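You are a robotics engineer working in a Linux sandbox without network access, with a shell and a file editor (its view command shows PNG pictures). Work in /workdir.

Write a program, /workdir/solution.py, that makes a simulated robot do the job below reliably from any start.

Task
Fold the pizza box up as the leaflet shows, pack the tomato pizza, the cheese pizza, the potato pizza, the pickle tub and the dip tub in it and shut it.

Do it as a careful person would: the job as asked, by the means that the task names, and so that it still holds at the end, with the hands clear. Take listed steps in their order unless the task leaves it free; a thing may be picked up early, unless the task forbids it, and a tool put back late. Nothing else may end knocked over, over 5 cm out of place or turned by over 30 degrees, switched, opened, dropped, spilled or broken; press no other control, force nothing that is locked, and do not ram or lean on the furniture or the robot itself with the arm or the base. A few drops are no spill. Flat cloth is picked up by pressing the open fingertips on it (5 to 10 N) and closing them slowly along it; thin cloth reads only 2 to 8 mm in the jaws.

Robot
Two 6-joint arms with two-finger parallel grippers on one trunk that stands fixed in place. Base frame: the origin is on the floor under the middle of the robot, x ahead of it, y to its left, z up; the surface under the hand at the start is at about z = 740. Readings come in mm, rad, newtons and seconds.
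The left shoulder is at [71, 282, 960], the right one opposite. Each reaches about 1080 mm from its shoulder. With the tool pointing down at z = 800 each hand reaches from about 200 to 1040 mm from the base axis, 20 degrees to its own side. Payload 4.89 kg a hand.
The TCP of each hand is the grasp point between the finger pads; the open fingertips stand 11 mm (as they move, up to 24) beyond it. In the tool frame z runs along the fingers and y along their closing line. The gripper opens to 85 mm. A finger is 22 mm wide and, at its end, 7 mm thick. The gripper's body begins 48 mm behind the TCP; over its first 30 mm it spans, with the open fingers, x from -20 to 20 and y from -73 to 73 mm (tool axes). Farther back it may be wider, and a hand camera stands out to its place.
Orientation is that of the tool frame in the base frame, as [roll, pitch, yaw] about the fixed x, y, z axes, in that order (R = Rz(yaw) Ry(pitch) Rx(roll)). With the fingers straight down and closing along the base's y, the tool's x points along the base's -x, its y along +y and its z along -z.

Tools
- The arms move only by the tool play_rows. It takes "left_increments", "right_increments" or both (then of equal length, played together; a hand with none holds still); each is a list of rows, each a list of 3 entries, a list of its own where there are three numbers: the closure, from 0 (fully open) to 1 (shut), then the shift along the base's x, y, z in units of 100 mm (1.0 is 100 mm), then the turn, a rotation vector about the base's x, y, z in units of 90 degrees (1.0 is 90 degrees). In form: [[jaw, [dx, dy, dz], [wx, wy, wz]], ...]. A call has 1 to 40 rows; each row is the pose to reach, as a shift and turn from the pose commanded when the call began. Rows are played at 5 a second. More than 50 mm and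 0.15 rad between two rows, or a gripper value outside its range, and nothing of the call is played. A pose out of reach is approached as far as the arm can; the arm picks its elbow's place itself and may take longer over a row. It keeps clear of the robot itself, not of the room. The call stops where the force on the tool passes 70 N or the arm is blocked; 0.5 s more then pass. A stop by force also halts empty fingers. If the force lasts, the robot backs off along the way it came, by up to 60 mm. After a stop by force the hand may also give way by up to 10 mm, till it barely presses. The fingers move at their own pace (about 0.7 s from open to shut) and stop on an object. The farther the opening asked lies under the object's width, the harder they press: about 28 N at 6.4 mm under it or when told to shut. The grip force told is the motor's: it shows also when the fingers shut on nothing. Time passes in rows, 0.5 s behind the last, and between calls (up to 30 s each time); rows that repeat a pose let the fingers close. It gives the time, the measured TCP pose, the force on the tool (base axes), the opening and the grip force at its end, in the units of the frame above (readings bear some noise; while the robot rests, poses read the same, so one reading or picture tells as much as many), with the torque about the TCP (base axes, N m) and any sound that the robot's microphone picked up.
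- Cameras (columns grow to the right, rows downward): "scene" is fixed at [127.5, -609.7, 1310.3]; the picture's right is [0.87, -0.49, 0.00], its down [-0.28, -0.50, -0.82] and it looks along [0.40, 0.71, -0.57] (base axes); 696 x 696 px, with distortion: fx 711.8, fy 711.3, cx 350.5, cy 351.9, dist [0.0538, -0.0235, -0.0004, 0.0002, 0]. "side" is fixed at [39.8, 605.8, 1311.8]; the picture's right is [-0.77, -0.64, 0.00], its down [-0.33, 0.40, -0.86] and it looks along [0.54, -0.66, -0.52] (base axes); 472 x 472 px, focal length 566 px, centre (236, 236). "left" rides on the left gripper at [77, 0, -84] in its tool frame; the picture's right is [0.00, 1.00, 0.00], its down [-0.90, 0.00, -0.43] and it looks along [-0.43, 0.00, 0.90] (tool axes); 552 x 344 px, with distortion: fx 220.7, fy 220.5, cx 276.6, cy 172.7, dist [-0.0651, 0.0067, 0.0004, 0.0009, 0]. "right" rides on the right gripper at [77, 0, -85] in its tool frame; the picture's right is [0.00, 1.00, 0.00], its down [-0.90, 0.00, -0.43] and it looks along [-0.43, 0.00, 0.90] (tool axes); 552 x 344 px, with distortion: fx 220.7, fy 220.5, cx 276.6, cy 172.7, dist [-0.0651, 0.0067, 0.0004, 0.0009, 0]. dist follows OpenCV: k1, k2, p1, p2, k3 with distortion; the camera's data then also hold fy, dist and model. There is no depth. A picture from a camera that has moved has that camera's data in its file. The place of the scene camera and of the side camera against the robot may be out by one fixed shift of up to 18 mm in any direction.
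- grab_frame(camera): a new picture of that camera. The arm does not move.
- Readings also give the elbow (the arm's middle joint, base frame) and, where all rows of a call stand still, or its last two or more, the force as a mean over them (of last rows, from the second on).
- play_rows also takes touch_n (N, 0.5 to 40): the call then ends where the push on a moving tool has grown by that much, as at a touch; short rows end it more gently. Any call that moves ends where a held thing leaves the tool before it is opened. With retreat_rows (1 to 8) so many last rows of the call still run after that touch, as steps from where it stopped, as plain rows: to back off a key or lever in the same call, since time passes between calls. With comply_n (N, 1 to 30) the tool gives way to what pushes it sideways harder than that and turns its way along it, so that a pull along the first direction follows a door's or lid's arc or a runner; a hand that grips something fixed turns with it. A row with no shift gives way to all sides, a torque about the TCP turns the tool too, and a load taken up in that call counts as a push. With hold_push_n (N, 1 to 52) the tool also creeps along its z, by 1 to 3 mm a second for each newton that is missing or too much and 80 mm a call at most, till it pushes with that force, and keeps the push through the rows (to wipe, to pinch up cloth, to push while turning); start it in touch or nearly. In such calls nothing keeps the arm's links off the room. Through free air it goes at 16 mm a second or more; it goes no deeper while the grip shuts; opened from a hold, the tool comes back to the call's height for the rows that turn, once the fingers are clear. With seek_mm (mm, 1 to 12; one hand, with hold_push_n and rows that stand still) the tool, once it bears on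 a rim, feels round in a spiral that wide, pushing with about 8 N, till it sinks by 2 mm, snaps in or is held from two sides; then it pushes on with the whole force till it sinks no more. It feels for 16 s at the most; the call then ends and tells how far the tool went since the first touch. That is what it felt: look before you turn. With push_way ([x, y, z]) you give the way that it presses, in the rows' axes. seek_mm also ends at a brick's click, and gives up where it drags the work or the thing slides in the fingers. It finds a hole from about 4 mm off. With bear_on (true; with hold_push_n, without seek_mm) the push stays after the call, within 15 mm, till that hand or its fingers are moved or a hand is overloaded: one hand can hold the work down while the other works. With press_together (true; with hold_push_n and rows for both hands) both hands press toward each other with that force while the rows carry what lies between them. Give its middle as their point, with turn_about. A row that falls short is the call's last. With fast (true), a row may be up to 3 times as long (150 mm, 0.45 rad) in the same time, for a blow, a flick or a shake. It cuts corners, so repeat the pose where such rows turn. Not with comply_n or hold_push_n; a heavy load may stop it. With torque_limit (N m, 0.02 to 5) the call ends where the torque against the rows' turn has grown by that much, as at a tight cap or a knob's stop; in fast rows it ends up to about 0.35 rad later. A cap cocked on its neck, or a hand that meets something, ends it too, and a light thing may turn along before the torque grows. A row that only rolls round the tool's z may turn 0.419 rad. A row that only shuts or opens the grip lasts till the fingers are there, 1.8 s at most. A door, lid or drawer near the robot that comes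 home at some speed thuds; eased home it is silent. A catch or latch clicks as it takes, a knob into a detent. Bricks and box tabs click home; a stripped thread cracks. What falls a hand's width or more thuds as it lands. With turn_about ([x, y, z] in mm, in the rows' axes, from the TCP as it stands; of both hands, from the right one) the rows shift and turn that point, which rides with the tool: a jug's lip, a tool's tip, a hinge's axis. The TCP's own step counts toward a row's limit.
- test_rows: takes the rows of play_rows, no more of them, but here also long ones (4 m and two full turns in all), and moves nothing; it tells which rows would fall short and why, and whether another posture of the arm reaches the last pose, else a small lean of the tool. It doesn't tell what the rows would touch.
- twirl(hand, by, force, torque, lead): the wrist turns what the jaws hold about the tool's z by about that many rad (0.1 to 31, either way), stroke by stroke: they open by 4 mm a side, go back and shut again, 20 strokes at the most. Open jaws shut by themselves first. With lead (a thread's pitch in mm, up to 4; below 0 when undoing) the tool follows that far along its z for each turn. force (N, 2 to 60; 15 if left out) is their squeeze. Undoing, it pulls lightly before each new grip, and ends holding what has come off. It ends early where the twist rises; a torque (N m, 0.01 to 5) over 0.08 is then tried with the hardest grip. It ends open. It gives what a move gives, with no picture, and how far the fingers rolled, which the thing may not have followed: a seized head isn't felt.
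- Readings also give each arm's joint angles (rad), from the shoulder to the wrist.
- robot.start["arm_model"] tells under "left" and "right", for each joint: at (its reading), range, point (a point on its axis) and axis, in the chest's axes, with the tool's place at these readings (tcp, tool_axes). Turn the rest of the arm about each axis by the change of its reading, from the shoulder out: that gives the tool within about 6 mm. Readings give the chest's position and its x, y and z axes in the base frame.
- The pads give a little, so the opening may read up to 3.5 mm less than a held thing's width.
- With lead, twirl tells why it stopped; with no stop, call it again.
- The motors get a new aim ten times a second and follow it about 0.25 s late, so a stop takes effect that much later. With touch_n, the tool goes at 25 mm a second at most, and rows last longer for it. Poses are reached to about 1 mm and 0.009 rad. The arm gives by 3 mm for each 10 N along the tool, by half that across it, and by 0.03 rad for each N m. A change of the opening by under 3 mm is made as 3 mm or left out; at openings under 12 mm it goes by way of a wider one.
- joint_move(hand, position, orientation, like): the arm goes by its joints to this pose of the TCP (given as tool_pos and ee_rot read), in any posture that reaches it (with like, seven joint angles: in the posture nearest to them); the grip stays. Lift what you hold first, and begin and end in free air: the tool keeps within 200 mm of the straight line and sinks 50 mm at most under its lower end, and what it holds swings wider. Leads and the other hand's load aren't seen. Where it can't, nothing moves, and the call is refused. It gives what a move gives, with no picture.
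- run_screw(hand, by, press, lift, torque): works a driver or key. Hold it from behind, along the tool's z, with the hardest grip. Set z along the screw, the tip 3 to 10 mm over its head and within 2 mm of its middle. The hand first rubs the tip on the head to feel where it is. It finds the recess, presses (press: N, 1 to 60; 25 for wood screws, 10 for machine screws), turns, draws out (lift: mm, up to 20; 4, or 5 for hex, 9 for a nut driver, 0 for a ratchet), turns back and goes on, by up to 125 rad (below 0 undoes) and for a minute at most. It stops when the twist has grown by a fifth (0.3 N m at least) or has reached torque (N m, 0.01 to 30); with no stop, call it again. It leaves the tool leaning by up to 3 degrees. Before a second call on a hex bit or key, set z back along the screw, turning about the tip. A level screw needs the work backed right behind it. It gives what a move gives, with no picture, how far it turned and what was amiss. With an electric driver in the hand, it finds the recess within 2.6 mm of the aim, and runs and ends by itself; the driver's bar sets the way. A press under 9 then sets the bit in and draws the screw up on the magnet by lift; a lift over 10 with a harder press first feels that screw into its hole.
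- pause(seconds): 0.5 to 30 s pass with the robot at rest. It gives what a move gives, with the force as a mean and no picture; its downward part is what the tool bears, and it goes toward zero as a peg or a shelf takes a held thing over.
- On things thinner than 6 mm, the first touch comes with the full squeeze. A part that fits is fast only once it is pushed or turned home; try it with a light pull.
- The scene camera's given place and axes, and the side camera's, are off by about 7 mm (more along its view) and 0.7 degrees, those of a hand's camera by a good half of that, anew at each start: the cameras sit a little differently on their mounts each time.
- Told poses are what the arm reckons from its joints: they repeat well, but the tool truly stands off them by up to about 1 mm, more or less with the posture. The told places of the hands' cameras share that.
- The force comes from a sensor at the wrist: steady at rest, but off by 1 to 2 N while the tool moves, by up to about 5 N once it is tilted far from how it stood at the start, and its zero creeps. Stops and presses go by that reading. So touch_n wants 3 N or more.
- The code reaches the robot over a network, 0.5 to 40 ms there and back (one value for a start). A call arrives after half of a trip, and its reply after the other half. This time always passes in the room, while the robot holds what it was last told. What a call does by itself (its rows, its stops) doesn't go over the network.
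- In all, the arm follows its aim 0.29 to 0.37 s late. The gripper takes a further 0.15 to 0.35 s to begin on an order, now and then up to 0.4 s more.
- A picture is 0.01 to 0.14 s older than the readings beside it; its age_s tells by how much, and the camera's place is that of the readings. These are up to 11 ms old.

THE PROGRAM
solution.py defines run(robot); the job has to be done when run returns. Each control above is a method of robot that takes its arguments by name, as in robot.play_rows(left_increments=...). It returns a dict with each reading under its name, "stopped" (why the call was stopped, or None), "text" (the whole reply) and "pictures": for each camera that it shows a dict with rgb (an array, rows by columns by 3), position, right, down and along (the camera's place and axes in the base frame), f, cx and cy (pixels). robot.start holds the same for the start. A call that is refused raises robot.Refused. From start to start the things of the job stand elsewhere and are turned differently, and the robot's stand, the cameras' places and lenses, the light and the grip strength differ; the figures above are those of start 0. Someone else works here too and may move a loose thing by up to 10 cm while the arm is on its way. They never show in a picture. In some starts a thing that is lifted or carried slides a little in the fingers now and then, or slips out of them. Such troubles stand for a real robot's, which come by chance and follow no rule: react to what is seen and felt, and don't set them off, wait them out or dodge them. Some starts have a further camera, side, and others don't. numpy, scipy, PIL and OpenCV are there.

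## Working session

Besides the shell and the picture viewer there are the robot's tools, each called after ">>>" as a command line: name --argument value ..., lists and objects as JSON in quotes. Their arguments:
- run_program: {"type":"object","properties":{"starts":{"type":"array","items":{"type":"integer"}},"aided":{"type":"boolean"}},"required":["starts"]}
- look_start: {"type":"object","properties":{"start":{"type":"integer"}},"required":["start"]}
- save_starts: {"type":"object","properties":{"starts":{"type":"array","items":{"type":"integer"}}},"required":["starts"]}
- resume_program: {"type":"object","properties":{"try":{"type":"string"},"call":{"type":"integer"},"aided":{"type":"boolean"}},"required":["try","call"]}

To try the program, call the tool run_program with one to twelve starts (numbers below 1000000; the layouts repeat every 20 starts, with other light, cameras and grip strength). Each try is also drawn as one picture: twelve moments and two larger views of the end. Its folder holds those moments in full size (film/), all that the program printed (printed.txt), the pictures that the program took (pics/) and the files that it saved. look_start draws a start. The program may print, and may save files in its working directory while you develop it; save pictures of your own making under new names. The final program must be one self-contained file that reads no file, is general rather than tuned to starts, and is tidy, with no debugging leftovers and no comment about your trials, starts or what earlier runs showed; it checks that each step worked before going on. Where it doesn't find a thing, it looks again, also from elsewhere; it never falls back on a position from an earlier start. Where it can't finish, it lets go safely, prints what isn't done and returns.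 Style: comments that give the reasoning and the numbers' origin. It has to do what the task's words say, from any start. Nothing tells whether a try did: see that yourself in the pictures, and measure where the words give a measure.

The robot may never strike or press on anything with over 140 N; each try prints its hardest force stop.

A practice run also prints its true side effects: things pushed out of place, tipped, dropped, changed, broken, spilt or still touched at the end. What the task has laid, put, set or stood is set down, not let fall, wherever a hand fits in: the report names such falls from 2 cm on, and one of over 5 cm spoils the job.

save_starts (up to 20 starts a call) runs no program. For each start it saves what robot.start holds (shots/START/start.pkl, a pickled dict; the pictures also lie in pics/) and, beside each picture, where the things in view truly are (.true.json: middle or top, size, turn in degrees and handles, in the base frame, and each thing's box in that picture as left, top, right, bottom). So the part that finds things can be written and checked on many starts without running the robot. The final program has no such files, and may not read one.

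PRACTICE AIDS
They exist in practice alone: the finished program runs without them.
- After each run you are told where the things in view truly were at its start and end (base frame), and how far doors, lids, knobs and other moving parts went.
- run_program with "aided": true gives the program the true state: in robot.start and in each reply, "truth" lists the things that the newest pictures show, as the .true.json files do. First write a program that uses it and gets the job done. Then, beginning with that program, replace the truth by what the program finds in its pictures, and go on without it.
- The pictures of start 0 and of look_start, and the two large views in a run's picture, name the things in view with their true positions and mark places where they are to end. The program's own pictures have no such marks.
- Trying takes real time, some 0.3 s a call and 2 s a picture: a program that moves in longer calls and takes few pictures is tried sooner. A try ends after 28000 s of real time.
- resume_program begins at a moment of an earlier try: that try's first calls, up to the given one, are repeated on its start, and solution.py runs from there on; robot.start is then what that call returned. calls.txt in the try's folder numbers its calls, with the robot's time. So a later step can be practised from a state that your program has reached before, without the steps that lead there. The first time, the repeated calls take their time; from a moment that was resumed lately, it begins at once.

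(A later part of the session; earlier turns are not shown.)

```bash
cd /workdir; cat src/h_pack.py src/i_close.py src/j_run.py
```

```text
# ------------------------------------------------------------------ packing

# name: kind, place in the box, and the side of the hand's camera (the jaws close across that way).
# In this order and layout, 3 mm or more stay between things, fingers, walls and the lid's wings.
FOOD = {
    "tomato pizza": ("pizza", (0, 48), -Y),
    "cheese pizza": ("pizza", (-43, 3), X),
    "potato pizza": ("pizza", (43, 3), X),
    "pickle tub": ("pickle tub", (-34, -51), -Y),
    "dip tub": ("dip tub", (33, -51), -Y),
}
# What a Disc can tell apart; of the two pale pizzas, the paler is the potato one.
LOOKS = {"tomato pizza": ["tomato pizza"], "pale pizza": ["cheese pizza", "potato pizza"],
         "pickle tub": ["pickle tub"], "dip tub": ["dip tub"]}
# kind: width, the fingertips' height on it, and the opening that grips it.  A pizza weighs 1 N and
# gives like a sponge: 9 mm under its width it is held with 1.5 to 3 N, and stays under the 7 N that
# dent it even while the jaws overshoot by their 4.5 mm.
GRIPS = {"pizza": (58.0, 5.0, 49.3), "pickle tub": (44.0, 8.0, 41.0), "dip tub": (44.0, 8.0, 41.0)}
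# The food lies between the blank and the leaflet.  x, and the y of the left and the right hand.
LOOKOUTS = ((670, 200, -160), (670, 30, -340), (520, 230, -130), (520, 30, -340), (380, 200, -200))


def apart(a, b):
    return np.linalg.norm(a[:2] - b[:2])


def clearance(pose, points, load=None):
    """The least distance from the points to the upright gripper, or to the room above its parts.

    load is the width and grip height of what it holds.
    """
    position, R, opening = pose
    x, y, z = ((points - position) @ R).T
    height = reach(opening) - z
    # From and to along tool x, half width, and height over the fingertips: fingers, their links,
    # knuckles, body and camera.
    parts = [(-11, 11, opening / 2 + 13, 0), (-20, 20, opening / 2 + 22, 37), (-20, 20, 73, 48),
             (-57, 38, 45, 85), (38, 112, 20, 96)]
    if load:
        parts.append((-load[0] / 2, load[0] / 2, load[0] / 2, -load[1]))
    gaps = [np.maximum([np.maximum(x0 - x, x - x1), np.abs(y) - half, low - height], 0)
            for x0, x1, half, low in parts]
    return np.linalg.norm(gaps, axis=1).min()


class Packing(Lid):
    def obstacles(self, but):
        """Points on the rims of the box's panels and of all food but that."""
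        points = [self.box.world((RIMS[name][1] + Z * CARD / 2) @ R.T + t)
                  for name, (R, t) in panel_frames(self.folds).items() if name != "base"]
        points += [place * [1, 1, 0] + Z * (TABLE + 23) + RAYS * GRIPS[FOOD[name][0]][0] / 2
                   for name, place in self.food.items() if name != but]
        return np.concatenate(points)

    def in_box(self, place):
        return np.all(np.abs(self.box.local(place)[:2]) < SIDE_HINGE)

    def park(self, hand):
        """High up at the hand's own side, out of the other's way."""
        spot = np.array([500, side_of(hand) * 420, TABLE + 290])
        if np.linalg.norm(self.arms.aim[hand][0] - spot) > 10:
            self.arms.go(hand, self.raised(hand, 230), (spot, DOWN, 85.0))

    def search_food(self):
        """Look over the table from more and more places till all that is not packed has been seen."""
        views, seen = [], []
        for x, *sides in LOOKOUTS:
            self.arms.move({hand: [self.raised(hand, 250), (np.array([x, y, TABLE + 290]), DOWN, 85.0)]
                            for hand, y in zip(HANDS, sides)})
            for view in map(self.view, HANDS):
                views.append(view)
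                seen += [disc for kind in KINDS for disc in find_food(view, kind, (x + 50, 0), 500)]
            self.food = {**{name: self.food[name] for name in self.packed}, **self.name_food(views, seen)}
            if len(self.food) == len(FOOD):
                return

    def name_food(self, views, seen):
        """The places of the things that are not packed yet.

        Only what two views put in the same place, at the height of its kind, counts: that rules
        out the drawings on the leaflet.
        """
        found = {}
        for look, names in LOOKS.items():
            names = [name for name in names if name not in self.packed]
            taken, groups = [self.food[name] for name in self.packed], []
            for disc in seen:
                if disc.name == look and all(apart(disc.centre, place) > 15 for place in taken):
                    again = [Disc(view, disc.kind, disc.centre) for view in views]
                    group = [twin for twin in again if twin.name == look and apart(twin.centre, disc.centre) < 9]
                    if len(group) > 1:
                        groups.append(group)
                        taken.append(disc.centre)
            groups = sorted(groups, key=len, reverse=True)[:len(names)]
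            groups.sort(key=lambda group: np.median([disc.pallor for disc in group]))
            found.update({name: np.median([disc.centre for disc in group], 0) for name, group in zip(names, groups)})
        return found

    def spot(self, view, name):
        """Find the thing close to where it was; someone may have moved it by up to 100 mm."""
        place = self.food[name]
        discs = [disc for disc in find_food(view, FOOD[name][0], place, 125, TABLE + CARD * self.in_box(place))
                 if all(apart(disc.centre, self.food[another]) > 15 for another in self.food if another != name)]
        return min(discs, key=lambda disc: apart(disc.centre, place), default=None)

    def grasp_frame(self, name, opening):
        """A frame under the thing whose x is the camera's side, turned no more than there is need to.

        Unturned, the camera is on the robot's side and the fingers keep clear of the leaflet.
        """
        place, points = self.food[name], self.obstacles(name)
        height = GRIPS[FOOD[name][0]][1] + CARD * self.in_box(place)
        frames = [Box(*place[:2], 180 + way * angle, mirror=False) for angle in range(0, 106, 15) for way in (1, -1)]
        room = [min(6.0, clearance(frame.pose((0, 0, height), opening=opening), points)) for frame in frames]
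        if max(room) < 1:
            raise Trouble(f"there is no room for the fingers round the {name}")
        return frames[np.argmax(room)]

    def approach(self, hand, name, opening):
        """Come down over the thing in two stages, and start anew whenever it is seen elsewhere."""
        level = 230
        for _ in range(8):
            frame = self.grasp_frame(name, opening)
            if level == 230:
                self.arms.go(hand, self.raised(hand, level), frame.pose((0, 0, level), opening=opening))
                level = 110
            self.arms.go(hand, frame.pose((0, 0, level), opening=opening))
            disc = self.spot(self.view(hand), name)
            if disc is None:
                raise Trouble(f"the {name} is no longer there")
            shift, self.food[name] = apart(disc.centre, self.food[name]), disc.centre
            if shift > (12 if level == 110 else 4):
                level = 230
            elif level == 110:
                level = 45
            else:
                return frame.at([*disc.centre[:2], frame.place[2]])
        raise Trouble(f"the {name} does not stay put")

    def pick(self, hand, name):
        """Grip the thing and try the grip on a lift of 12 mm, from where a fall does no harm."""
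        arms, (width, height, grip) = self.arms, GRIPS[FOOD[name][0]]
        inside = self.in_box(self.food[name])
        opening, low = width + (8 if inside else 14), height + CARD * inside

        def pose(z, asked):
            return frame.pose((0, 0, z), opening=width, asked=asked)

        for _ in range(3):
            frame = self.approach(hand, name, opening)
            arms.go(hand, pose(32, opening))
            if arms.go(hand, pose(low, opening), step=4, touch_n=4):
                raise Trouble(f"a finger met something beside the {name}")
            arms.go(hand, (None, None, grip))  # in one row, since small steps of the jaws overshoot
            arms.pause(2)  # on soft food they hunt for that long
            arms.go(hand, pose(low + 12, grip), step=6)
            if self.holds(hand, 1.0):
                self.load = hand, name, frame
                return
            if self.holds(hand):
                arms.go(hand, pose(low, grip), step=6)
            arms.go(hand, (None, None, opening))
        raise Trouble(f"the {name} could not be gripped")

    def holds(self, hand, least=0.6):
        """The grip force reads 0.1 N in empty jaws and scatters by 0.4 N, so a doubtful one is read again."""
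        forces = [self.arms.reply[hand + "_grip_force"]]
        while len(forces) < 4 and abs(np.mean(forces) - least) < 0.9 / len(forces):
            self.arms.pause(0.5)
            forces.append(self.arms.reply[hand + "_grip_force"])
        return np.mean(forces) > least

    def move_load(self, *path, **options):
        """Move the food.  Soft food can end a call as lost while still held; the grip force tells."""
        hand, name, _ = self.load
        for pose in path:
            for _ in range(3):
                ended = self.arms.go(hand, pose, **options)
                if not self.holds(hand):
                    self.load = None
                    raise Trouble(f"the {name} slipped out")
                if ended != "lost":
                    break

    def load_pose(self, frame, spot, z, camera=X):
        width, _, grip = GRIPS[FOOD[self.load[1]][0]]
        return frame.pose((*spot, z), camera=camera, opening=width, asked=grip)

    def route(self, slot, camera):
        """The lowest clear way to above the slot, so that no fall is deep: straight, or round the lid."""
        hand, name, frame = self.load
        x, y, _ = self.box.local(frame.origin)
        side = 145 * (FAR if y > FLAP_EDGE else np.sign(x))  # on the near side the table may end
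        beside = (side, np.clip(y, -60, 30))
        points, load = self.obstacles(name), GRIPS[FOOD[name][0]][:2]
        for level in range(72, 240, 8):
            for way in ([], [beside], [(side, min(y, 340)), beside]):
                path = [self.load_pose(frame, (0, 0), level), *[self.load_pose(self.box, p, level) for p in way],
                        self.load_pose(self.box, slot, level, camera)]
                poses = [pose for pose in self.arms.rows({hand: path}, 15, 10)[hand] if pose[0][2] > path[0][0][2] - 1]
                if all(clearance(pose, points, load) > 10 for pose in poses):
                    return path
        raise Trouble(f"no way for the {name} is clear")

    def carry(self, slot, camera):
        hand = self.load[0]
        self.move_load(*self.route(slot, camera), step=28)
        # From so close, the card's cut edges blur the outline; it only tells a shift of 5 mm or more.
        count, share = Fit([self.view(hand)], self.box, self.folds, loose=(0.01,) * 3, radii=(9,)).support()
        if count < 35 or share < 0.6:
            self.move_load(self.load_pose(self.box, slot, 200, camera), step=28)
            self.see([self.view(hand)])

    def set_down(self, frame, spot, camera):
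        hand, name, _ = self.load
        width, height, _ = GRIPS[FOOD[name][0]]
        place = frame.world((*spot, 0))
        height += CARD * self.in_box(place)
        high = self.tip(hand)[2]
        self.move_load(*[self.load_pose(frame, spot, z, camera) for z in ((high, 72) if high > 76 else ())], step=28)
        self.move_load(self.load_pose(frame, spot, height, camera), step=5, touch_n=4)
        if self.tip(hand)[2] > height + 14:  # higher than it can have slid down in the jaws
            raise Trouble(f"the {name} met something on its way down")
        self.arms.go(hand, (None, None, width + 7))
        self.load, self.food[name] = None, place
        self.arms.go(hand, (self.arms.aim[hand][0] + 22 * Z,),
                     frame.pose((*spot, 110), camera=camera, opening=width + 7), step=22)

    def let_go(self):
        """Food that is still in the jaws is first put back where it was taken from."""
        try:
            if self.load:
                hand, _, frame = self.load
                self.arms.sync(hand)
                self.move_load(self.raised(hand, 210), self.load_pose(frame, (0, 0), 210), step=28)
                self.set_down(frame, (0, 0), X)
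        except Trouble as trouble:
            print(f"While putting food back: {trouble}.")
        if self.load:
            self.arms.go(self.load[0], (None, None, 75.0))
            self.load = None
        super().let_go()

    def pack_one(self, name):
        _, slot, camera = FOOD[name]

        def placed():
            return name in self.food and apart(self.box.local(self.food[name]), np.array(slot)) < 6

        def act(attempt):
            if attempt:
                self.look_lid(self.front)
            if attempt or name not in self.food:
                self.search_food()
            if name not in self.food:
                raise Trouble(f"the {name} was not found")
            if not placed():
                hand = "left" if self.food[name][1] > 0 else "right"
                self.park(other(hand))
                self.pick(hand, name)
                self.carry(slot, camera)
                self.set_down(self.box, slot, camera)
                disc = self.spot(self.view(hand), name)
                if disc is None:
                    raise Trouble(f"the {name} is not seen in its place")
                self.food[name] = disc.centre
            if placed():
                self.packed.append(name)

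        self.until(f"pack the {name}", lambda: name in self.packed, act)

    def pack(self):
        self.release()
        self.look_lid(self.front)
        for name in FOOD:
            self.pack_one(name)

# ------------------------------------------------------------------ leaflet step 8: shutting it

BACK_WALL = LID_HINGE - BACK_HINGE


def lid_end(slope):
    """The flap's crease.  The back wall turns first; once it is upright, the lid goes on alone."""
    return (BACK_PIVOT + BACK_WALL * slope_axes(min(slope, 90))[0]
            + (FLAP_HINGE - LID_HINGE) * slope_axes(slope)[0])


class Closing(Packing):
    def swing_lid(self):
        """Push the lid over till it is 28 degrees short of shut; the wings are then inside."""
        hand, arms = self.lid, self.arms

        def behind(slope, off=0.0):
            lean = np.interp(slope, [36, 70, 125, 150], [35, 20, 20, 30])
            return self.ramp(lid_end(slope) + off * Y, Y, slope, lean, np.interp(slope, [70, 90], [30, 61]), Y)

        # A lid that has sprung open again leans forward on a back wall that leans backward.
        start = min(self.folds["back"] + self.folds["lid"] - 4, 100)
        entry = behind(start, 28 + 0.8 * max(self.folds["lid"] - 5, 0))
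        arms.go(hand, self.raised(hand, 260), (entry[0] + 130 * Z, entry[1], 0.0))
        arms.go(hand, (entry[0] + 40 * Z,), entry, *map(behind, np.linspace(start, 120, int((120 - start) / 6))),
                step=30)
        # From here on the lid presses the box down more than along, and the other hand must give way.
        self.release()
        arms.go(self.front, self.box.pose((0, -170, 80)), self.box.pose((0, -200, 150), camera=-Y), step=30)
        arms.go(hand, *map(behind, np.linspace(120, 152, 7)[1:]))

    def at_back(self, y, z):
        return self.box.pose((0, y + FINGER, z), camera=Y)

    def tuck_flap(self):
        """Steer the flap in behind the front wall, while the other hand keeps the box from sliding."""
        hand, stop, arms = self.front, self.lid, self.arms

        def on_flap(gape, bend, lean, off=0.0):
            along, normal = slope_axes(180 - gape + bend)
            up, ahead = slope_axes(90 + lean)
            return self.box.pose(lid_end(180 - gape) + 19 * along - (CARD / 2 + off) * normal + FINGER * ahead,
                                 -up, -Y)

        arms.go(hand, on_flap(28, 55, 15, 30), on_flap(28, 55, 15, 8), on_flap(27, 63, 15), step=20)
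        arms.go(stop, (arms.aim[stop][0] + self.box.axes @ [0, 20, 15],), self.at_back(120, 90),
                self.at_back(120, 25), step=30)
        arms.go(stop, self.at_back(BACK_HINGE + CARD / 2, 25), step=6)
        arms.go(hand, *[on_flap(*step) for step in (
            (25.5, 72, 14), (24, 81, 12), (22, 90, 10), (20, 98, 8), (18, 104, 7), (17, 108, 6))], step=8)
        arms.go(hand, *[on_flap(gape, 92 + gape, 6) for gape in (14, 11, 8.5)], step=5)
        here = arms.aim[hand][0]
        arms.go(hand, (here + self.box.axes @ [0, -10, 0],), (here + self.box.axes @ [0, -25, 5],), step=5)
        arms.go(hand, (here + self.box.axes @ [0, -25, 45],), step=25)
        arms.go(stop, self.at_back(110, 25), self.at_back(120, 130), step=15)

    def press_lid(self, height):
        """Push the lid down between the walls till it is level; the flap's friction then holds it."""
        def on_top(z):
            return self.box.pose((0, -62, z), camera=-Y)

        self.arms.go(self.front, self.raised(self.front, height + 20), on_top(height + 20), on_top(height), step=25)
        self.arms.go(self.front, on_top(50.5), *[SAME] * 15, step=6)
        self.arms.go(self.front, on_top(60), on_top(130), step=25)

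    def gape(self):
        return 180 - self.folds["back"] - self.folds["lid"]

    def look_shut(self):
        """Look at the box from both ends, which also takes the hands clear of it."""
        shapes = [{"back": back, "lid": lid, "flap": flap}
                  for back, lid, flap in ((88, 92, 88), (86, 85, 95), (70, 60, 60), (55, 41, 60), (35, 2, 55))]
        for height in (250, 320):
            self.arms.move({hand: [self.raised(hand, 230), self.box.pose(
                (0, self.end(hand) * 190, height), camera=self.end(hand) * Y, opening=85.0)] for hand in HANDS})
            try:
                return self.see([self.view(hand) for hand in HANDS], shapes, {"back": 6, "lid": 8, "flap": 8})
            except Trouble:
                continue
        raise Trouble("the box was not recognised")

    def shut(self):
        tried = False

        def done():
            if tried:
                self.look_shut()
            return self.gape() < 6  # up to 4 degrees, the lid's edge stays within the tray's outline

        def act(_):
            nonlocal tried
            tried = True
            # The flap is 40 mm long: at a gape under 13 degrees it is in, and only needs a press.
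            if self.gape() < 13:
                self.withdraw(self.lid, 250)
                return self.press_lid(100)
            self.withdraw(self.lid, 280)
            self.clamp(30)
            self.swivel(self.roomy_place(350))
            self.swing_lid()
            self.tuck_flap()
            self.press_lid(80)

        self.until("shut the lid", done, act)


def run(robot):
    job = Closing(robot)
    steps = [
        ("find the blank", job.survey),
        ("fold the side walls up", job.fold_sides),
        ("fold the four ears in", job.fold_ears),
        ("roll the front wall over and lock it", job.fold_front),
        ("raise the back wall and lid", job.raise_lid),
        ("fold the lid's wings in", job.fold_wings),
        ("fold the lid's flap in", job.fold_flap),
        ("pack the pizzas and tubs", job.pack),
        ("shut the box", job.shut),
    ]
    for k, (_, step) in enumerate(steps):
        try:
            step()
        except Exception as trouble:  # whatever it was, the hands must not stay on the work
            job.let_go()
            print(f"Stopped: {trouble}. Not done: {'; '.join(what for what, _ in steps[k:])}.")
            return
    print("The box is folded, packed and shut.")
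```

```bash
cd /workdir; cat src/f_tray.py
```

```text
# ------------------------------------------------------------------ leaflet steps 2 to 5: the tray

FINGER = 11.0  # half a finger's width; this narrow side is stiff, the finger's back gives way
FINGER_BACK = 13.0  # half the thickness of the shut fingers, 6 mm from their tips
WALL = SIDE_EDGE - SIDE_HINGE
INNER_WALL = INNER_HINGE - FRONT_EDGE
SIDES = [("side", s) for s in (NEAR, FAR)]
EARS = [("ear", s, t) for s in (NEAR, FAR) for t in (-1, 1)]
CHAIN = ("front", "top", "inner")
INNER_BEND = 35  # what raising the front wall's free edge off the table does to the inner crease


def rest_angle(bent):
    """A crease yields from 10 degrees on, and keeps a good half of the rest."""
    return 0.56 * (bent - 10)


def chain_edge(front, knee):
    """The inner wall's free edge.

    Of the two creases at the knee, the inner one first gives as far as it has been bent before;
    then the top one, which bears the greater moment, yields till the strip lies on the ears.
    """
    top = np.interp(knee, [0, 10 + INNER_BEND, 88 + INNER_BEND], [0, 10, 88])
    edge = np.array([0, FRONT_HINGE, CARD / 2])
    for length, slope in ((FRONT_HINGE - TOP_HINGE, front), (TOP_HINGE - INNER_HINGE, front + top),
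                          (INNER_WALL, front + knee)):
        edge = edge + length * np.array([0, -cosd(slope), sind(slope)])
    return edge


class Tray(Hands):
    def ramp(self, edge, out, slope, lean, depth, camera=X, half=FINGER):
        """The pose of shut fingers that push a panel from below or behind.

        The panel points `out` and rises by `slope`; the fingers lean outward by `lean`.  While
        the panel is flatter than the fingers its edge rests on them, `depth` above their tips;
        after that their tips bear on the panel, `depth` below its edge.
        """
        up, inward = out * sind(lean) + Z * cosd(lean), Z * sind(lean) - out * cosd(lean)
        panel, underside = out * cosd(slope) + Z * sind(slope), out * sind(slope) - Z * cosd(slope)
        tips = edge + underside * CARD / 2 - depth * (up if slope + lean < 90 else panel)
        return self.box.pose(tips - half * inward, -up, camera)

    def look_tray(self, hand, guesses=({},), free=None):
        t = self.end(hand)
        bent = {name: 8 for name in SIDES + EARS if self.folds.get(name) and self.folds[name] < 75}
        bent.update({name: 6 for name in SIDES if self.folds.get(name)})
        return self.look(hand, [(-10, 20 + t * 170, 230), (20, 20 + t * 230, 280)], guesses,
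                         {**bent, **(free or {})})

    def start_fold(self, hand, hinge, out, length, push, angle, camera=X):
        """Raise a panel that lies flat on the table; no finger fits under it.

        The finger's side presses on the cut edge and carries it up by friction along its arc.
        The crease needs 6 N at the edge and card grips with 0.48, hence about 20 N of push; the
        wall would buckle at 26 N.  Returns how far out the edge was felt, against the model.
        """
        arms = self.arms

        def pose(r, z):
            return self.box.pose(hinge + out * (r + FINGER) + Z * z, camera=camera)

        def where():
            tip = self.tip(hand) - hinge
            return tip @ out - FINGER, tip[2]

        self.brace(10 * out)
        # Come down over the card, so that the finger cannot land on food that lies close by.
        arms.go(hand, self.raised(hand, 100), pose(length - 14, 100), pose(length - 14, 30))
        arms.go(hand, pose(length - 14, 8), pose(length + 6, 7), pose(length + 6, 4), step=15)
        arms.go(hand, pose(length + 6, -5), step=1.5, touch_n=4)
        table = where()[1]
        arms.go(hand, pose(length + 6, table + 0.8), pose(length + 4, table + 0.8))
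        zero = self.force(hand)
        if arms.go(hand, pose(length - 8, table + 0.8), step=1.2, touch_n=4) != "touch":
            raise Trouble("the card's edge was not felt")
        edge = where()[0]
        # The arm gives 0.4 mm a newton, and rises a little when it pulls toward the robot.
        r, z = edge - 0.4 * push, table - 0.3 - 0.08 * push * (self.box.axes @ out)[0]
        arms.go(hand, pose(edge + 1, table), pose(r, z), SAME)
        for _ in range(2):
            load, gap = self.force(hand) - zero, where()[1] - table
            # All 3 mm of the edge must be covered, yet the table's friction must not eat the push.
            dz = -gap - 0.4 if gap > 0.25 and load[2] < 1.5 else 0.0
            if load[2] > 3 and table > -3:
                dz = (load[2] - 2) / 3
            dr = 0.3 * (load @ out - push) if abs(load @ out - push) > 0.14 * push else 0.0
            if not dz and not dr:
                break
            r, z = r + np.clip(dr, -2, 2), z + dz
            arms.go(hand, pose(r, z), SAME)
        radius = r - edge + length
        arms.go(hand, *[pose(edge - length + radius * cosd(a), table + radius * sind(a))
                        for a in np.linspace(0, angle, angle // 10 + 1)[1:]])
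        caught = (self.force(hand) - zero) @ out > 3
        arms.go(hand, pose(length + 6, 0.8 * angle), step=15)
        self.brace(2 * out)
        return edge - length if caught else None

    def fold_side(self, hand, s):
        """Bend a side wall to about 150 degrees and hold it there: it then rests upright."""
        name, t, out = ("side", s), self.end(hand), s * X
        ears = [("ear", s, end) for end in (-1, 1)]

        def done():
            self.hold(other(hand))
            # Pressed onto the flat end walls by the overbend, the ears are left splayed outward.
            guesses = [{name: a, **{ear: splay for ear in ears}}
                       for a, splay in ((0, 0), (25, 0), (55, 0), (81, -10), (93, -35))]
            self.look_tray(hand, guesses, {name: 10, **{ear: 15 for ear in ears}})
            return self.folds[name] > 89

        def arc(a, shift=0.0):
            # Work in line with the holder while the finger is low, then pass beside its gripper.
            y = t * np.interp(a, [34, 58], [-12, 52])
            edge = np.array([s * (SIDE_HINGE + shift + WALL * cosd(a)), y, CARD / 2 + WALL * sind(a)])
            return self.ramp(edge, out, a, np.interp(a, [25, 75], [25, 0]), 10)

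        def act(attempt):
            start, felt = self.folds[name], 0.0
            if start < 17:
                start = rest_angle(58)
                felt = self.start_fold(hand, np.array([s * SIDE_HINGE, -t * 12, 0]), out, WALL,
                                       20 + min(attempt, 2), 58)
                if felt is None:
                    return
            else:
                self.arms.go(hand, (arc(start, 10)[0] + 70 * Z, arc(start)[1], 0.0))
            # The arm gives under the load, so 164 degrees are asked to get 148.
            angles = np.linspace(start, 164, int((164 - start) / 8) + 2)
            self.arms.go(hand, (arc(start, felt + 10)[0] + 25 * Z, arc(start)[1]), arc(start, felt + 10),
                         *[arc(a, felt) for a in angles], step=20)
            self.arms.pause(7)
            self.arms.go(hand, *[arc(a, felt) for a in range(146, 75, -14)],
                         self.box.pose((s * 125, t * 70, 90)), step=30)

        self.until("fold a side wall", done, act, tries=5)

    def fold_ear(self, hand, s):
        """Sweep an ear round to 170 degrees, low down, where the side wall is stiffest."""
        t = self.end(hand)
        name, swept = ("ear", s, t), False

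        def done():
            # An ear that is in stands before card, and so shows no outline against the table.
            self.hold(other(hand), y=self.hold_place(other(hand)), tilt=27, push=self.hold_force(hand))
            fit = self.look_tray(hand, [{name: a} for a in (45, -45, -20, 15)], {name: 10})
            if swept and (fit.support(name)[0] < 8 or self.folds[name] > 30):
                self.folds[name] = 88
            return self.folds[name] == 88

        def behind(a, z=13):
            ear, outer = np.array([-s * sind(a), t * cosd(a), 0]), np.array([s * cosd(a), t * sind(a), 0])
            clear = CARD / 2 + FINGER * abs(outer[0]) + FINGER_BACK * abs(outer[1])
            return self.box.pose(np.array([s * SIDE_HINGE, t * EAR_HINGE, z]) + 38 * ear + clear * outer)

        def act(_):
            nonlocal swept
            start = min(self.folds[name], 30) - 22
            self.arms.go(hand, behind(start, 85))
            self.arms.go(hand, behind(start, 20), *[behind(a) for a in np.linspace(start + 12, 170, 15)],
                         *[SAME] * 5, behind(140), behind(110), behind(110, 40), behind(110, 90), step=25)
            swept = True

        self.until("fold an ear", done, act, tries=3)

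    def hold_place(self, hand):
        """The lid hand holds far enough back to leave room for rolling the front wall over."""
        return 30 if hand == self.lid else 15

    def hold_force(self, worker):
        return 50 if worker == self.front else 45

    def chain_pose(self, front, knee, radius, give=0.0, off=0.0):
        """Shut fingers on the back of the inner wall, `radius` from the knee.

        give is added for what the arm yields, off holds them that far outside.
        """
        slope = front + knee
        lean = np.interp(slope, [30, 70], [12, 0])
        edge = chain_edge(front, knee) + give * np.array([0, sind(slope), cosd(slope)]) - off * Y
        depth = INNER_WALL - radius
        if slope > 180:  # the wall points downward, and the fingertips' outer edge bears on it
            return self.ramp(edge, -Y, slope, 0, depth + 2 * FINGER, -Y, -FINGER)
        depth = min(depth, edge[2] - 2.5 - 2 * FINGER * sind(lean))  # 1 mm over the table
        return self.ramp(edge, -Y, slope, lean, depth, -Y)

    def roll_front(self, front, knee):
        """From the angles at which they rest, bring the front wall to 90 and the knee to 128 degrees.

        Of the two creases at the knee, the one that has been bent more is the softer and takes
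        all further bending.  That has to be the top one, or the tabs end too high.
        """
        hand, arms, pose = self.front, self.arms, self.chain_pose

        def rise(front, top, radius):
            # The fingers creep toward the edge; sliding the other way, they would bend the knee.
            entry = pose(front, knee, radius, off=14)
            arms.go(hand, (entry[0] + 25 * Z, entry[1], 0.0), entry, *[
                pose(front + u * (top - front), knee + np.interp(u, [0, 0.3, 1], [0, 19, 14]), radius + 4 * u)
                for u in np.linspace(0, 1, 11)], step=20)

        if front < 22:
            # The edge is still too low for the fingers to reach far in behind it.
            rise(front, 66, 36)
            front = rest_angle(66)
            arms.go(hand, pose(45, knee + 10, 40), pose(front, knee, 40, off=14), step=20)
        if knee < 60:
            # Close to the knee (10 N, under which the arm gives 4 mm) the top crease bears far more.
            rise(front, 88, 14)
            arms.go(hand, *[pose(90, k, 18, np.interp(k - knee, [16, 34], [1, 4]))
                            for k in np.linspace(knee + 16, 90, 10)], SAME, SAME, pose(90, 90, 18))
            knee = 76
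        else:
            rise(front, 88, 38)
        arms.go(hand, *[pose(90, k, np.interp(k, [110, 128], [43, 47]))
                        for k in np.linspace(knee + 14, 128, 7)], step=8)

    def tuck_front(self, standing):
        """Push the inner wall in low down, then drag it down so that its tabs find the slots.

        Over the last 20 degrees the tabs scrape on the base.  Pushed in one go they bind; in
        steps of 2 mm they slide under 20 N.  At 28 N the whole box would slide.
        """
        def corner(y, z, lean=10):
            return self.box.pose(np.array([0, y + FINGER * cosd(lean), z - FINGER * sind(lean)]),
                                 np.array([0, -sind(lean), -cosd(lean)]), -Y)

        hand, arms = self.front, self.arms
        if standing:
            arms.go(hand, corner(-60, 85, 3), corner(-60, 30, 3))
        self.brace(14 * Y)
        arms.go(hand, corner(-61, 29, 3), corner(-60, 20, 7), corner(-62, 14), corner(-66, 12.5), step=8)
        y, waited = -66, 0
        while y > -102 and waited < 2:
            push = self.force(hand)[1]
            waited = waited + 1 if push > 22.5 else 0
            y -= 0 if waited else 2 if push > 5 else 4
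            arms.go(hand, corner(y, 12.5))
        arms.go(hand, corner(y, 6.5), SAME, SAME, step=3)
        arms.go(hand, corner(y + 7, 8), corner(y + 16, 12), corner(-66, 22),
                self.box.pose((0, -62, 75), camera=-Y), step=20)
        self.brace(np.zeros(3))

    def fold_front(self):
        """Raise the front wall, roll the inner wall over the ears and press its tabs home."""
        hand, arms = self.front, self.arms
        shapes, heard = [(0, 0, 0), (0, 8, 16), (28, 8, 16), (45, 25, 20), (43, 50, 50)], arms.clicks

        def done():
            self.hold(self.lid, y=self.hold_place(self.lid), tilt=27, push=self.hold_force(hand))
            self.look_tray(hand, [dict(zip(CHAIN, shape)) for shape in shapes], {"front": 8, "top": 5})
            return self.folds["front"] > 80 and arms.clicks >= heard + 2

        def act(attempt):
            nonlocal heard
            front, knee = self.folds["front"], self.folds["top"] + self.folds["inner"]
            arms.go(hand, self.box.pose((0, -175, 160), camera=-Y))
            if 2 * front + knee < 14:
                felt = self.start_fold(hand, TOP_HINGE * Y, -Y, TOP_HINGE - FRONT_EDGE,
                                       14 + 2 * min(attempt, 2), 54, -Y)
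                if felt is None:
                    return
                self.box = self.box.at(self.box.place - np.clip(felt, -3, 3) * self.box.axes[:, 1])
                front, knee = 0, 22
            if front < 80:
                heard = arms.clicks
                self.roll_front(front, knee)
                shapes[:] = [(43, 50, 50), (90, 90, 90)]  # sprung open again, or standing
            self.tuck_front(front >= 80)
            self.seat_tabs()

        self.until("lock the front wall", done, act, tries=6)
        self.folds.update(dict.fromkeys([*CHAIN, *SIDES], 90))

    def seat_tabs(self):
        """25 N on the wall's top clicks both tabs into their slots."""
        hand, arms = self.front, self.arms
        arms.go(hand, *[self.box.pose((0, -80, z), camera=-Y) for z in (75, 58)])
        arms.go(hand, *[SAME] * 8, hold_push_n=25, push_way=[0, 0, -1])
        arms.go(hand, (arms.aim[hand][0] + 35 * Z,))
        arms.sync(hand)

    def fold_sides(self):
        # The far wall is near the edge of the arms' reach, so the nearer arm folds the walls.
        spot = self.box.world((-SIDE_EDGE, 0, 0))
        self.worker = "left" if spot[1] > 0 else "right"
        if self.holder != other(self.worker):
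            self.withdraw(self.worker)
        for s in (FAR, NEAR):
            self.fold_side(self.worker, s)

    def fold_ears(self):
        for hand in (self.worker, other(self.worker)):
            for s in (NEAR, FAR):
                self.fold_ear(hand, s)
```

```bash
cd /workdir; cat src/g_lid.py src/z_debug.py; cat dev/t_route.py sl.sh
```

```text
# ------------------------------------------------------------------ leaflet steps 6 and 7: the lid

BACK_PIVOT = np.array([0, BACK_HINGE, CARD / 2])
LID_LENGTH = FLAP_HINGE - BACK_HINGE  # back wall and lid, which stay in line till the box is shut
WINGS = [("wing", s) for s in (NEAR, FAR)]
DOUBLE_WALL = -88.2  # the middle of the locked front wall, which is 10 mm thick


def slope_axes(slope):
    """For a panel that rises by `slope` toward box y: the way along it, and its inner normal."""
    return np.array([0, cosd(slope), sind(slope)]), np.array([0, -sind(slope), cosd(slope)])


class Lid(Tray):
    def lid_slope(self):
        """The slope of the line from the back wall's crease to the flap's."""
        R, t = panel_frames(self.folds)["lid"]
        end = R @ (FLAP_HINGE * Y + Z * CARD / 2) + t - BACK_PIVOT
        return np.degrees(np.arctan2(end[2], end[1]))

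    def look_lid(self, hand, guesses=({},), free=None):
        """From above the lid's end, both wings stand out against the table."""
        bent = {name: 8 for name in [*WINGS, "flap"] if self.folds.get(name)}
        free = {"back": 10, "lid": 3, **bent, **(free or {})}
        if hand == self.front:
            return self.look(hand, [(-10, -40, 250), (20, -90, 300)], guesses, free)
        loose = (4, 1, 0.3) if self.clamped else (20, 20, 8)
        return self.look(hand, [(0, 205, 270), (0, 150, 320)], guesses, free, camera=Y, loose=loose)

    def check_jaws(self, hand, thickness, what):
        """The opening may read up to 3.5 mm short, so one card can only be told from too much."""
        if not -4 < self.arms.opening(hand) - thickness < 5:
            raise Trouble(f"the jaws do not hold {what}")

    def clamp(self, height=20):
        """Grip the front wall.  The jaws also pull the box straight, to where it is thought to be."""
        if self.clamped:
            return
        hand, arms = self.front, self.arms
        if self.holder != self.lid:
            self.release()
            self.look_lid(hand)

        def pose(z, opening):
            return self.box.pose((0, DOUBLE_WALL, z), asked=opening)

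        opening = 45.0 if height < 25 else 30.0  # with the food in, there is less room
        arms.go(hand, self.raised(hand, 100), pose(100, opening), pose(62, opening))
        if arms.go(hand, pose(height, opening), step=5, touch_n=10):
            raise Trouble("a finger met something at the front wall")
        arms.go(hand, pose(height, 0.0), SAME, SAME)
        self.check_jaws(hand, 10, "the front wall")
        self.release()
        self.clamped, self.clamp_height = True, height

    def held_at(self, box, tilt=0.0):
        """The pose of the clamping hand that puts the box there, tilted up about its front edge."""
        R, foot = turn(X, tilt), np.array([0, FRONT_HINGE - CARD / 2, 0])
        return box.pose(foot + R @ ([0, DOUBLE_WALL, self.clamp_height] - foot) + Z * tilt / 8, R @ -Z)

    def swivel(self, box, tilt=0.0):
        """Slide and turn the clamped box to that place."""
        change = box.place - self.box.place
        if np.abs(change).max() > 3:
            self.arms.go(self.front, *[self.held_at(box.at(self.box.place + u * change), tilt)
                                       for u in np.linspace(0.1, 1, 10)])
            self.box = box

    def roomy_place(self, least):
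        """Where to have the box for working on the lid.

        The lid hand leans far out over the lid's end.  Its wrist, about over (50, 430), must stay
        `least` mm ahead of the robot or the arm folds up.  If need be the box is turned by up to
        25 degrees, then pushed away by up to 25 mm: so it stays within the blank's outline.
        """
        for effort in range(51):
            box = self.home.at(self.home.place + [max(effort - 25, 0), 0, -side_of(self.lid) * min(effort, 25)])
            if box.world((50, 430, 0))[0] > least:
                break
        return box

    def raise_lid(self):
        """Tilt the box so that a finger gets under the flap, and bend the back wall up.

        The lid's weight then lets it sink back to about 35 degrees.
        """
        hand, arms, tried = self.lid, self.arms, False
        self.home = self.box

        def done():
            self.clamp()
            if tried:
                self.look_lid(hand, [{"back": a} for a in (0, 18, 35)])
            return self.lid_slope() > 24

        def under(slope, off=0.0):
            lean = np.interp(slope, [19, 60], [35, 15])
            edge = BACK_PIVOT + (FLAP_EDGE - BACK_HINGE) * slope_axes(slope)[0] + off * Y
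            return self.ramp(edge, Y, slope, lean, 30, half=FINGER_BACK + 1)

        def act(attempt):
            nonlocal tried
            tried, start = True, max(self.lid_slope() - 2, 17)
            tilt = 17 if self.lid_slope() < 19 else 0  # the lid sags by 6 degrees
            self.withdraw(hand, 240)
            arms.go(self.front, *[self.held_at(self.box, tilt * u) for u in (0.25, 0.5, 0.75, 1)])
            self.swivel(self.roomy_place(410), tilt)
            entry = under(start + 2, 45)
            arms.go(hand, (entry[0] + 110 * Z, entry[1]), entry)
            arms.go(hand, under(start), step=15)
            arms.move({self.front: [self.held_at(self.box)], hand: [under(start + 3)]}, swing=3)
            arms.go(hand, *[under(a) for a in np.linspace(start + 11, 100 + 5 * attempt, 10)], *[SAME] * 10)
            arms.go(hand, *[under(a) for a in range(92, 35, -8)], under(34, 40))

        self.until("raise the lid", done, act)

    def roll_wing(self, s):
        """Grip the wing by its outer end, along its crease, and roll it in by 114 degrees."""
        hand, arms, low, high = self.lid, self.arms, self.lid_slope(), 58

        def pose(angle, opening, out=0.0, slope=high):
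            along, normal = slope_axes(slope)
            tip = (BACK_PIVOT + s * (WING_HINGE + 30 * cosd(angle)) * X + 30 * sind(angle) * normal
                   + (188 + out) * along)
            along, normal = slope_axes(high)
            return self.box.pose(tip, -along, cosd(angle) * X + s * sind(angle) * normal, asked=opening)

        start, rest = max(self.folds.get(("wing", s), 0), 0), rest_angle(114) + 4
        arms.go(hand, pose(start, 80.0, 100, low + 6))
        # Open fingers are 13 mm shorter than shut ones, so they go in that much deeper.
        arms.go(hand, pose(start, 80.0, 75, low), pose(start, 80.0, -20, low), step=35)
        arms.go(hand, pose(start, 70.0, -14, (low + high) / 2), pose(start, 50.0), pose(start, 0.0), SAME, SAME)
        self.check_jaws(hand, CARD, "the wing")
        arms.go(hand, *[pose(a, 0.0) for a in np.linspace(start, 114, 16)[1:]], *[SAME] * 10,
                *[pose(a, 0.0) for a in np.linspace(114, rest, 8)[1:]])
        arms.go(hand, pose(rest, 25.0), SAME, pose(rest, 25.0, 0, low + 5), pose(rest, 25.0, 70, low + 5))

    def crimp_wing(self, s, seconds):
        """Squeeze the wing flat onto the lid, one finger behind the lid and one outside the wing."""
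        hand, arms, low, high, inset = self.lid, self.arms, self.lid_slope(), 55, 22

        def pose(line, opening, x=-inset, slope=high, tool=high, depth=192, asked=None):
            """The jaws' closing line stands at `line` to the lid; the rear pad bears `x` from the crease."""
            along, normal = slope_axes(slope)
            ahead, up = slope_axes(tool)
            closing, across = s * cosd(line) * X + sind(line) * up, s * sind(line) * X - cosd(line) * up
            tip = (BACK_PIVOT + s * (WING_HINGE + x) * X + depth * along - CARD / 2 * normal
                   + closing * opening / 2 + FINGER * across)
            return self.box.pose(tip, -ahead, s * across, opening, asked)

        def span(angle):
            """From the rear pad to the spot on the wing, 33 mm from its crease, that the other pad pushes."""
            return np.array([inset + 33 * cosd(angle) + CARD / 2 * sind(angle),
                             33 * sind(angle) + CARD / 2 * (1 - cosd(angle))])

        def squeeze(angle):
            # The push bends the lid sideways by up to 3 mm; the fingers lag by about 5 degrees.
            x, z = span(angle)
            return pose(np.degrees(np.arctan2(z, x)), np.hypot(x, z),
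                        -inset - np.interp(angle, [68, 95, 110, 140], [0, 3, 3, 2]),
                        asked=np.hypot(*span(angle + 5)))

        arms.go(hand, pose(35, 66, 0, low + 8, 45, 285))
        arms.go(hand, pose(35, 66, 0, low - 3, 45, 250), pose(35, 66, -5, low - 3, 45), step=35)
        arms.go(hand, pose(35, 64, -inset, low, 45), pose(36, 60, -inset, (low + high) / 2, 50),
                pose(38, 54), step=20)
        for angles in ((62, 70, 78, 86, 93), (100, 108, 116), (124, 132, 140)):
            arms.go(hand, *map(squeeze, angles))
        arms.go(hand, pose(90, 18, -inset - 8), pose(90, 6, -inset - 8, asked=0.0), SAME, SAME)
        self.check_jaws(hand, 2 * CARD, "wing and lid")
        arms.pause(seconds)
        arms.go(hand, pose(90, 40, -25), pose(75, 55), pose(55, 60), pose(45, 66),
                pose(45, 70, -15, low, 45), pose(45, 70, -5, low, 45, 290), step=25)

    def fold_wings(self):
        """The wings must rest a little past upright, so that they slip in between the side walls."""
        def measure(name, angles):
            self.look_lid(self.lid, [{name: a} for a in angles], {name: 12})
            return self.folds[name]

        def rolled(name):
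            self.clamp()
            return measure(name, (0, 30, 60)) > 45

        def crimped(name):
            # The squeeze twists the box harder than the jaws on the front wall can hold it.
            self.hold(self.front, y=-10, tilt=10)
            return measure(name, (60, 80, 97)) > 90

        for name in WINGS:
            self.until("crease a wing", lambda: rolled(name), lambda _: self.roll_wing(name[1]))
        for name in WINGS:
            self.until("fold a wing in", lambda: crimped(name),
                       lambda attempt: self.crimp_wing(name[1], 0.5 + 3 * attempt))

    def fold_flap(self):
        """Grip the flap by its edge and roll it in by 112 degrees; it then rests at 55."""
        hand, arms = self.lid, self.arms

        def done():
            self.clamp()
            self.look_lid(hand, [{"flap": a} for a in (0, 28, 55)], {"flap": 12})
            return self.folds["flap"] > 42

        def pose(slope, angle, opening, out=0.0, lead=0.0):
            tip = BACK_PIVOT + LID_LENGTH * slope_axes(slope)[0] + (19 + out) * slope_axes(slope + angle)[0]
            return self.box.pose(tip, -slope_axes(slope + angle + lead)[0], asked=opening)

        def act(_):
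            low, start, rest = self.lid_slope(), max(self.folds["flap"], 0), rest_angle(112)
            arms.go(hand, pose(low + 10, start, 80.0, 75, 15))
            arms.go(hand, pose(low, start, 80.0, 55, 15), pose(low, start, 80.0, 0, 15), step=35)
            arms.go(hand, pose(low, start, 0.0, 0, 15), SAME, SAME)
            self.check_jaws(hand, CARD, "the flap")
            arms.go(hand, *[pose(low + u * (29 - low), start + u * (112 - start), 0.0)
                            for u in np.linspace(0.2, 1, 12)], *[SAME] * 10,
                    *[pose(29 + u * (low - 29), 112 + u * (rest - 112), 0.0) for u in np.linspace(0, 1, 7)[1:]])
            arms.go(hand, pose(low, rest, 40.0), SAME, SAME, pose(low, rest, 40.0, 60))

        self.until("fold the flap", done, act)
        self.withdraw(hand, 280)
        self.swivel(self.home)  # back where the lid was clear of the food
# ---- development harness (never part of the final program)
import json,pickle,time,base64,traceback
np.set_printoptions(precision=1,suppress=True,linewidth=200)
class Spy:
    def __init__(s,r,n): s.r=r; s.n=n; s.Refused=r.Refused; s.start=r.start; s.T={}; s.t=r.start['t']; s.log=open('log.txt','w',buffering=1)
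    def __getattr__(s,k):
        f=getattr(s.r,k)
        def g(**kw):
            out=f(**kw); s.n+=1; s.t=out.get('t',s.t)
            if k=='grab_frame': s.T={t['name'].replace('pizza box ',''):t for t in out.get('truth',[])}
            return out
        return g
def short(n): return n if isinstance(n,str) else n[0][0]+{1:'N',-1:'F'}[n[1]]+({1:'b',-1:'f'}[n[2]] if len(n)>2 else '')
def truename(n,mirror):
    if isinstance(n,str): return {'front':'front wall','top':'wall top','inner':'inner wall','back':'back wall','lid':'lid','flap':'lid flap'}.get(n)
    lr='right' if (n[1]>0)!=mirror else 'left'
    return lr+' '+('side' if n[0]=='side' else 'lid wing' if n[0]=='wing' else ('back' if n[2]>0 else 'front')+' ear')
def draw(fit):
    out=[]
    for rim,m in zip(fit.rims,fit.misses):
        im=rim.view.rgb.astype(np.uint8).copy()
        for p,f,h,e in zip(rim.pixels,rim.found,rim.hidden,m):
            cv2.circle(im,tuple(int(v) for v in np.round(p)),1,(0,255,0) if f and abs(e)<1.5 else (0,0,255) if h else (255,0,0),-1)
        out.append(im)
    return np.hstack(out)[...,::-1]
FINE={}
def harness(robot,cls,steps,state=None):
    spy=Spy(robot,0); j=cls(spy); L=lambda *a: print(spy.n,'%.0f'%spy.t,*a,file=spy.log)
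    if state:
        d=pickle.loads(base64.b64decode(state)); spy.n=d.pop('n'); j.arms.aim=d.pop('aim'); j.arms.clicks=d.pop('clicks'); pl=d.pop('box'); hm=d.pop('home',None); j.home=Box(*hm,mirror=pl[1]) if hm is not None else None; j.__dict__.update(d); j.box=Box(*pl[0],mirror=pl[1])
    mv=j.arms.move
    def move(paths,**kw):
        import sys
        fr=sys._getframe(1); names=[]
        while fr and len(names)<2:
            if fr.f_code.co_name not in ('go','bear','act','done','<lambda>'): names.append(fr.f_code.co_name)
            elif fr.f_code.co_name in ('act','done') and not names: names.append(fr.f_code.co_qualname.split('.')[1])
            fr=fr.f_back
        n=FINE.get(names[0]); m=max(map(len,paths.values()))
        if n and m>n and 'touch_n' not in kw and 'hold_push_n' not in kw:
            for a in range(0,m,n): one({h:list(p[a:a+n]) or [SAME] for h,p in paths.items()},names,kw); peek()
            return None
        res=one(paths,names,kw)
        if n and 'touch_n' not in kw and m>2: peek()
        return res
    def peek():
        T={}
        for c in ('left','right','scene'):
            spy.grab_frame(camera=c); T.update(spy.T)
        ang=[]
        for n in PANELS:
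            if n=='base' or n[0]=='tab': continue
            t=T.get(truename(n,j.box.mirror),{}).get('now')
            if t is not None and abs(t)>1: ang.append('%s=%.0f'%(short(n),t))
        tb=T.get('pizza box'); L('      true',' '.join(ang),np.r_[j.box.local(tb['centre'])[:2],wrap(tb['yaw']-j.box.place[2])] if tb else '')
    j.peek=peek
    def one(paths,names,kw):
        res='!'
        try: res=mv(paths,**kw); return res
        finally:
            r=j.arms.reply; ex=[l[:200] for l in r['text'].split('\n') if l.startswith(('heard','stopped in','left hand','right hand')) and 'as much' not in l]
            L(' ',names[0],*['%s %s F%s w%.1f/%.1f'%(h[0],j.tip(h),j.force(h),r[h+'_width'],r[h+'_grip_force']) for h in paths if j.box],'hold %s'%(j.force(j.holder)-j.hold_zero) if j.holder and j.holder not in paths else '',res or '',*ex)
    j.arms.move=move
    def wrap_see(see):
        def f(views,*a,**kw):
            try: fit=see(views,*a,**kw)
            except Trouble: L('SEE failed'); raise
            T=spy.T; tb=T.get('pizza box'); s=''
            if tb: s='err %s'%np.r_[fit.box.place[:2]-tb['centre'][:2],wrap(fit.box.place[2]-tb['yaw'])]
            ang=[]
            for n in PANELS:
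                if n=='base' or n[0]=='tab': continue
                t=T.get(truename(n,fit.box.mirror),{}).get('now'); e=fit.folds.get(n,0)
                if abs(e)>1 or t is not None and abs(t)>1: ang.append('%s=%.0f/%s'%(short(n),e,'?' if t is None else '%.0f'%t))
            ang+=['HELD %s'%(j.arms.measured(v.hand)[1].T@(np.array(T[n]['centre'])-j.arms.tip(v.hand))) for v in views[-1:] for n in FN if n in T and T[n]['centre'][2]>790]
            L('SEE',fit.box.place,s,'n=%d %.2f'%fit.support(),' '.join(ang)); cv2.imwrite('see_%03d.png'%spy.n,draw(fit)); return fit
        return f
    FN=('tomato pizza','cheese pizza','potato pizza','pickle tub','dip tub')
    if hasattr(j,'spot'):
        sp=j.spot
        def spot(h,n):
            d=sp(h,n); t=spy.T.get(n); L('SPOT',n,d and d.name,d and d.centre[:2],'true',t and np.array(t['centre']),'box',t and j.box.local(t['centre']),{k:v for k,v in (t or {}).items() if 'tilt' in k}); return d
        j.spot=spot; sf=j.search_food
        def search():
            try: sf()
            finally: L('FOUND',{k[:3]:v[:2] for k,v in j.food.items()})
        j.search_food=search
    j.see=wrap_see(j.see); j.L=L; j.spy=spy
    try:
        for name in steps:
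            if j.box:
                d={k:v for k,v in j.__dict__.items() if k not in ('robot','arms','see','L','spy','peek','spot','search_food')}; d.update(n=spy.n,aim=j.arms.aim,clicks=j.arms.clicks,box=(j.box.place,j.box.mirror),home=j.home.place if j.home else None)
                open('state_%s.txt'%name,'w').write(str(spy.n)+'\n'+base64.b64encode(pickle.dumps(d)).decode())
            L('STEP',name); getattr(j,name)()
        d={k:v for k,v in j.__dict__.items() if k not in ('robot','arms','see','L','spy','peek','spot','search_food')}; d.update(n=spy.n,aim=j.arms.aim,clicks=j.arms.clicks,box=(j.box.place,j.box.mirror),home=j.home.place if j.home else None)
        open('state_end.txt','w').write(str(spy.n)+'\n'+base64.b64encode(pickle.dumps(d)).decode())
        print('ALL DONE',spy.n,'calls')
    except Trouble as e: print('FAILED in',name,e); L('FAILED',e); j.let_go()
    except Exception as e: print('CRASHED in',name,repr(e)[:100]); L('CRASHED',traceback.format_exc()[-900:])
    return j
exec(open('/workdir/dev/ana.py').read())
for s in range(20):
    T={t['name']:t for f in glob.glob('shots/%d/pics/*.true.json'%s) for t in json.load(open(f))['things'] if 'centre' in t}
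    j=Packing.__new__(Packing); j.box=Box(*T['pizza box']['centre'][:2],T['pizza box']['yaw']); j.packed=[]
    j.folds={**dict.fromkeys([*CHAIN,*SIDES],90),**dict.fromkeys(EARS,88),**dict.fromkeys(WINGS,96),'flap':57,'back':35}
    j.food={n:np.array(T[n]['centre']) for n in FOOD if n in T}; j.arms=Arms.__new__(Arms); out=[]; xm=max(p[0] for p in j.food.values())
    for n in FOOD:
        if n not in j.food: out.append('?'); continue
        w=GRIPS[FOOD[n][0]][0]
        try: fr=j.grasp_frame(n,w+14)
        except Trouble as e: out.append('NOROOM'); continue
        j.load='left',n,fr; j.arms.aim={'left':j.load_pose(fr,(0,0),17)}
        p=j.route(*FOOD[n][1:]); out.append('%+d/%.0f/%d/%+.0f'%(fr.place[2]-180,p[0][0][2]+reach(w)-740,len(p)-2,max(q[0][0] for q in p)-xm)); j.food[n]=j.box.world((*FOOD[n][1],0))
    print(s,out)
#!/bin/bash
# sl.sh RUN FROM [include-regex] [n]: very compact log
sed -n "/$2/,\$p" /workdir/runs/$1/log.txt | grep -E "${3:-.}" | sed -E 's/ e[NF][bf]=[-0-9/?]*//g; s/ s[NF]=9[-0-9/?]*//g; s/ (front|top|inner)=90[-0-9/?]*//g; s/stopped in row.*//; s/(pizza|tub) (pale|tomato|dip|pickle) (pizza|tub)//; s/([0-9])\.[0-9]?([] ])/\1\2/g; s/  */ /g; s/\[ /[/g; s/ \]/]/g' | cut -c1-150 | head -${4:-60}
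```

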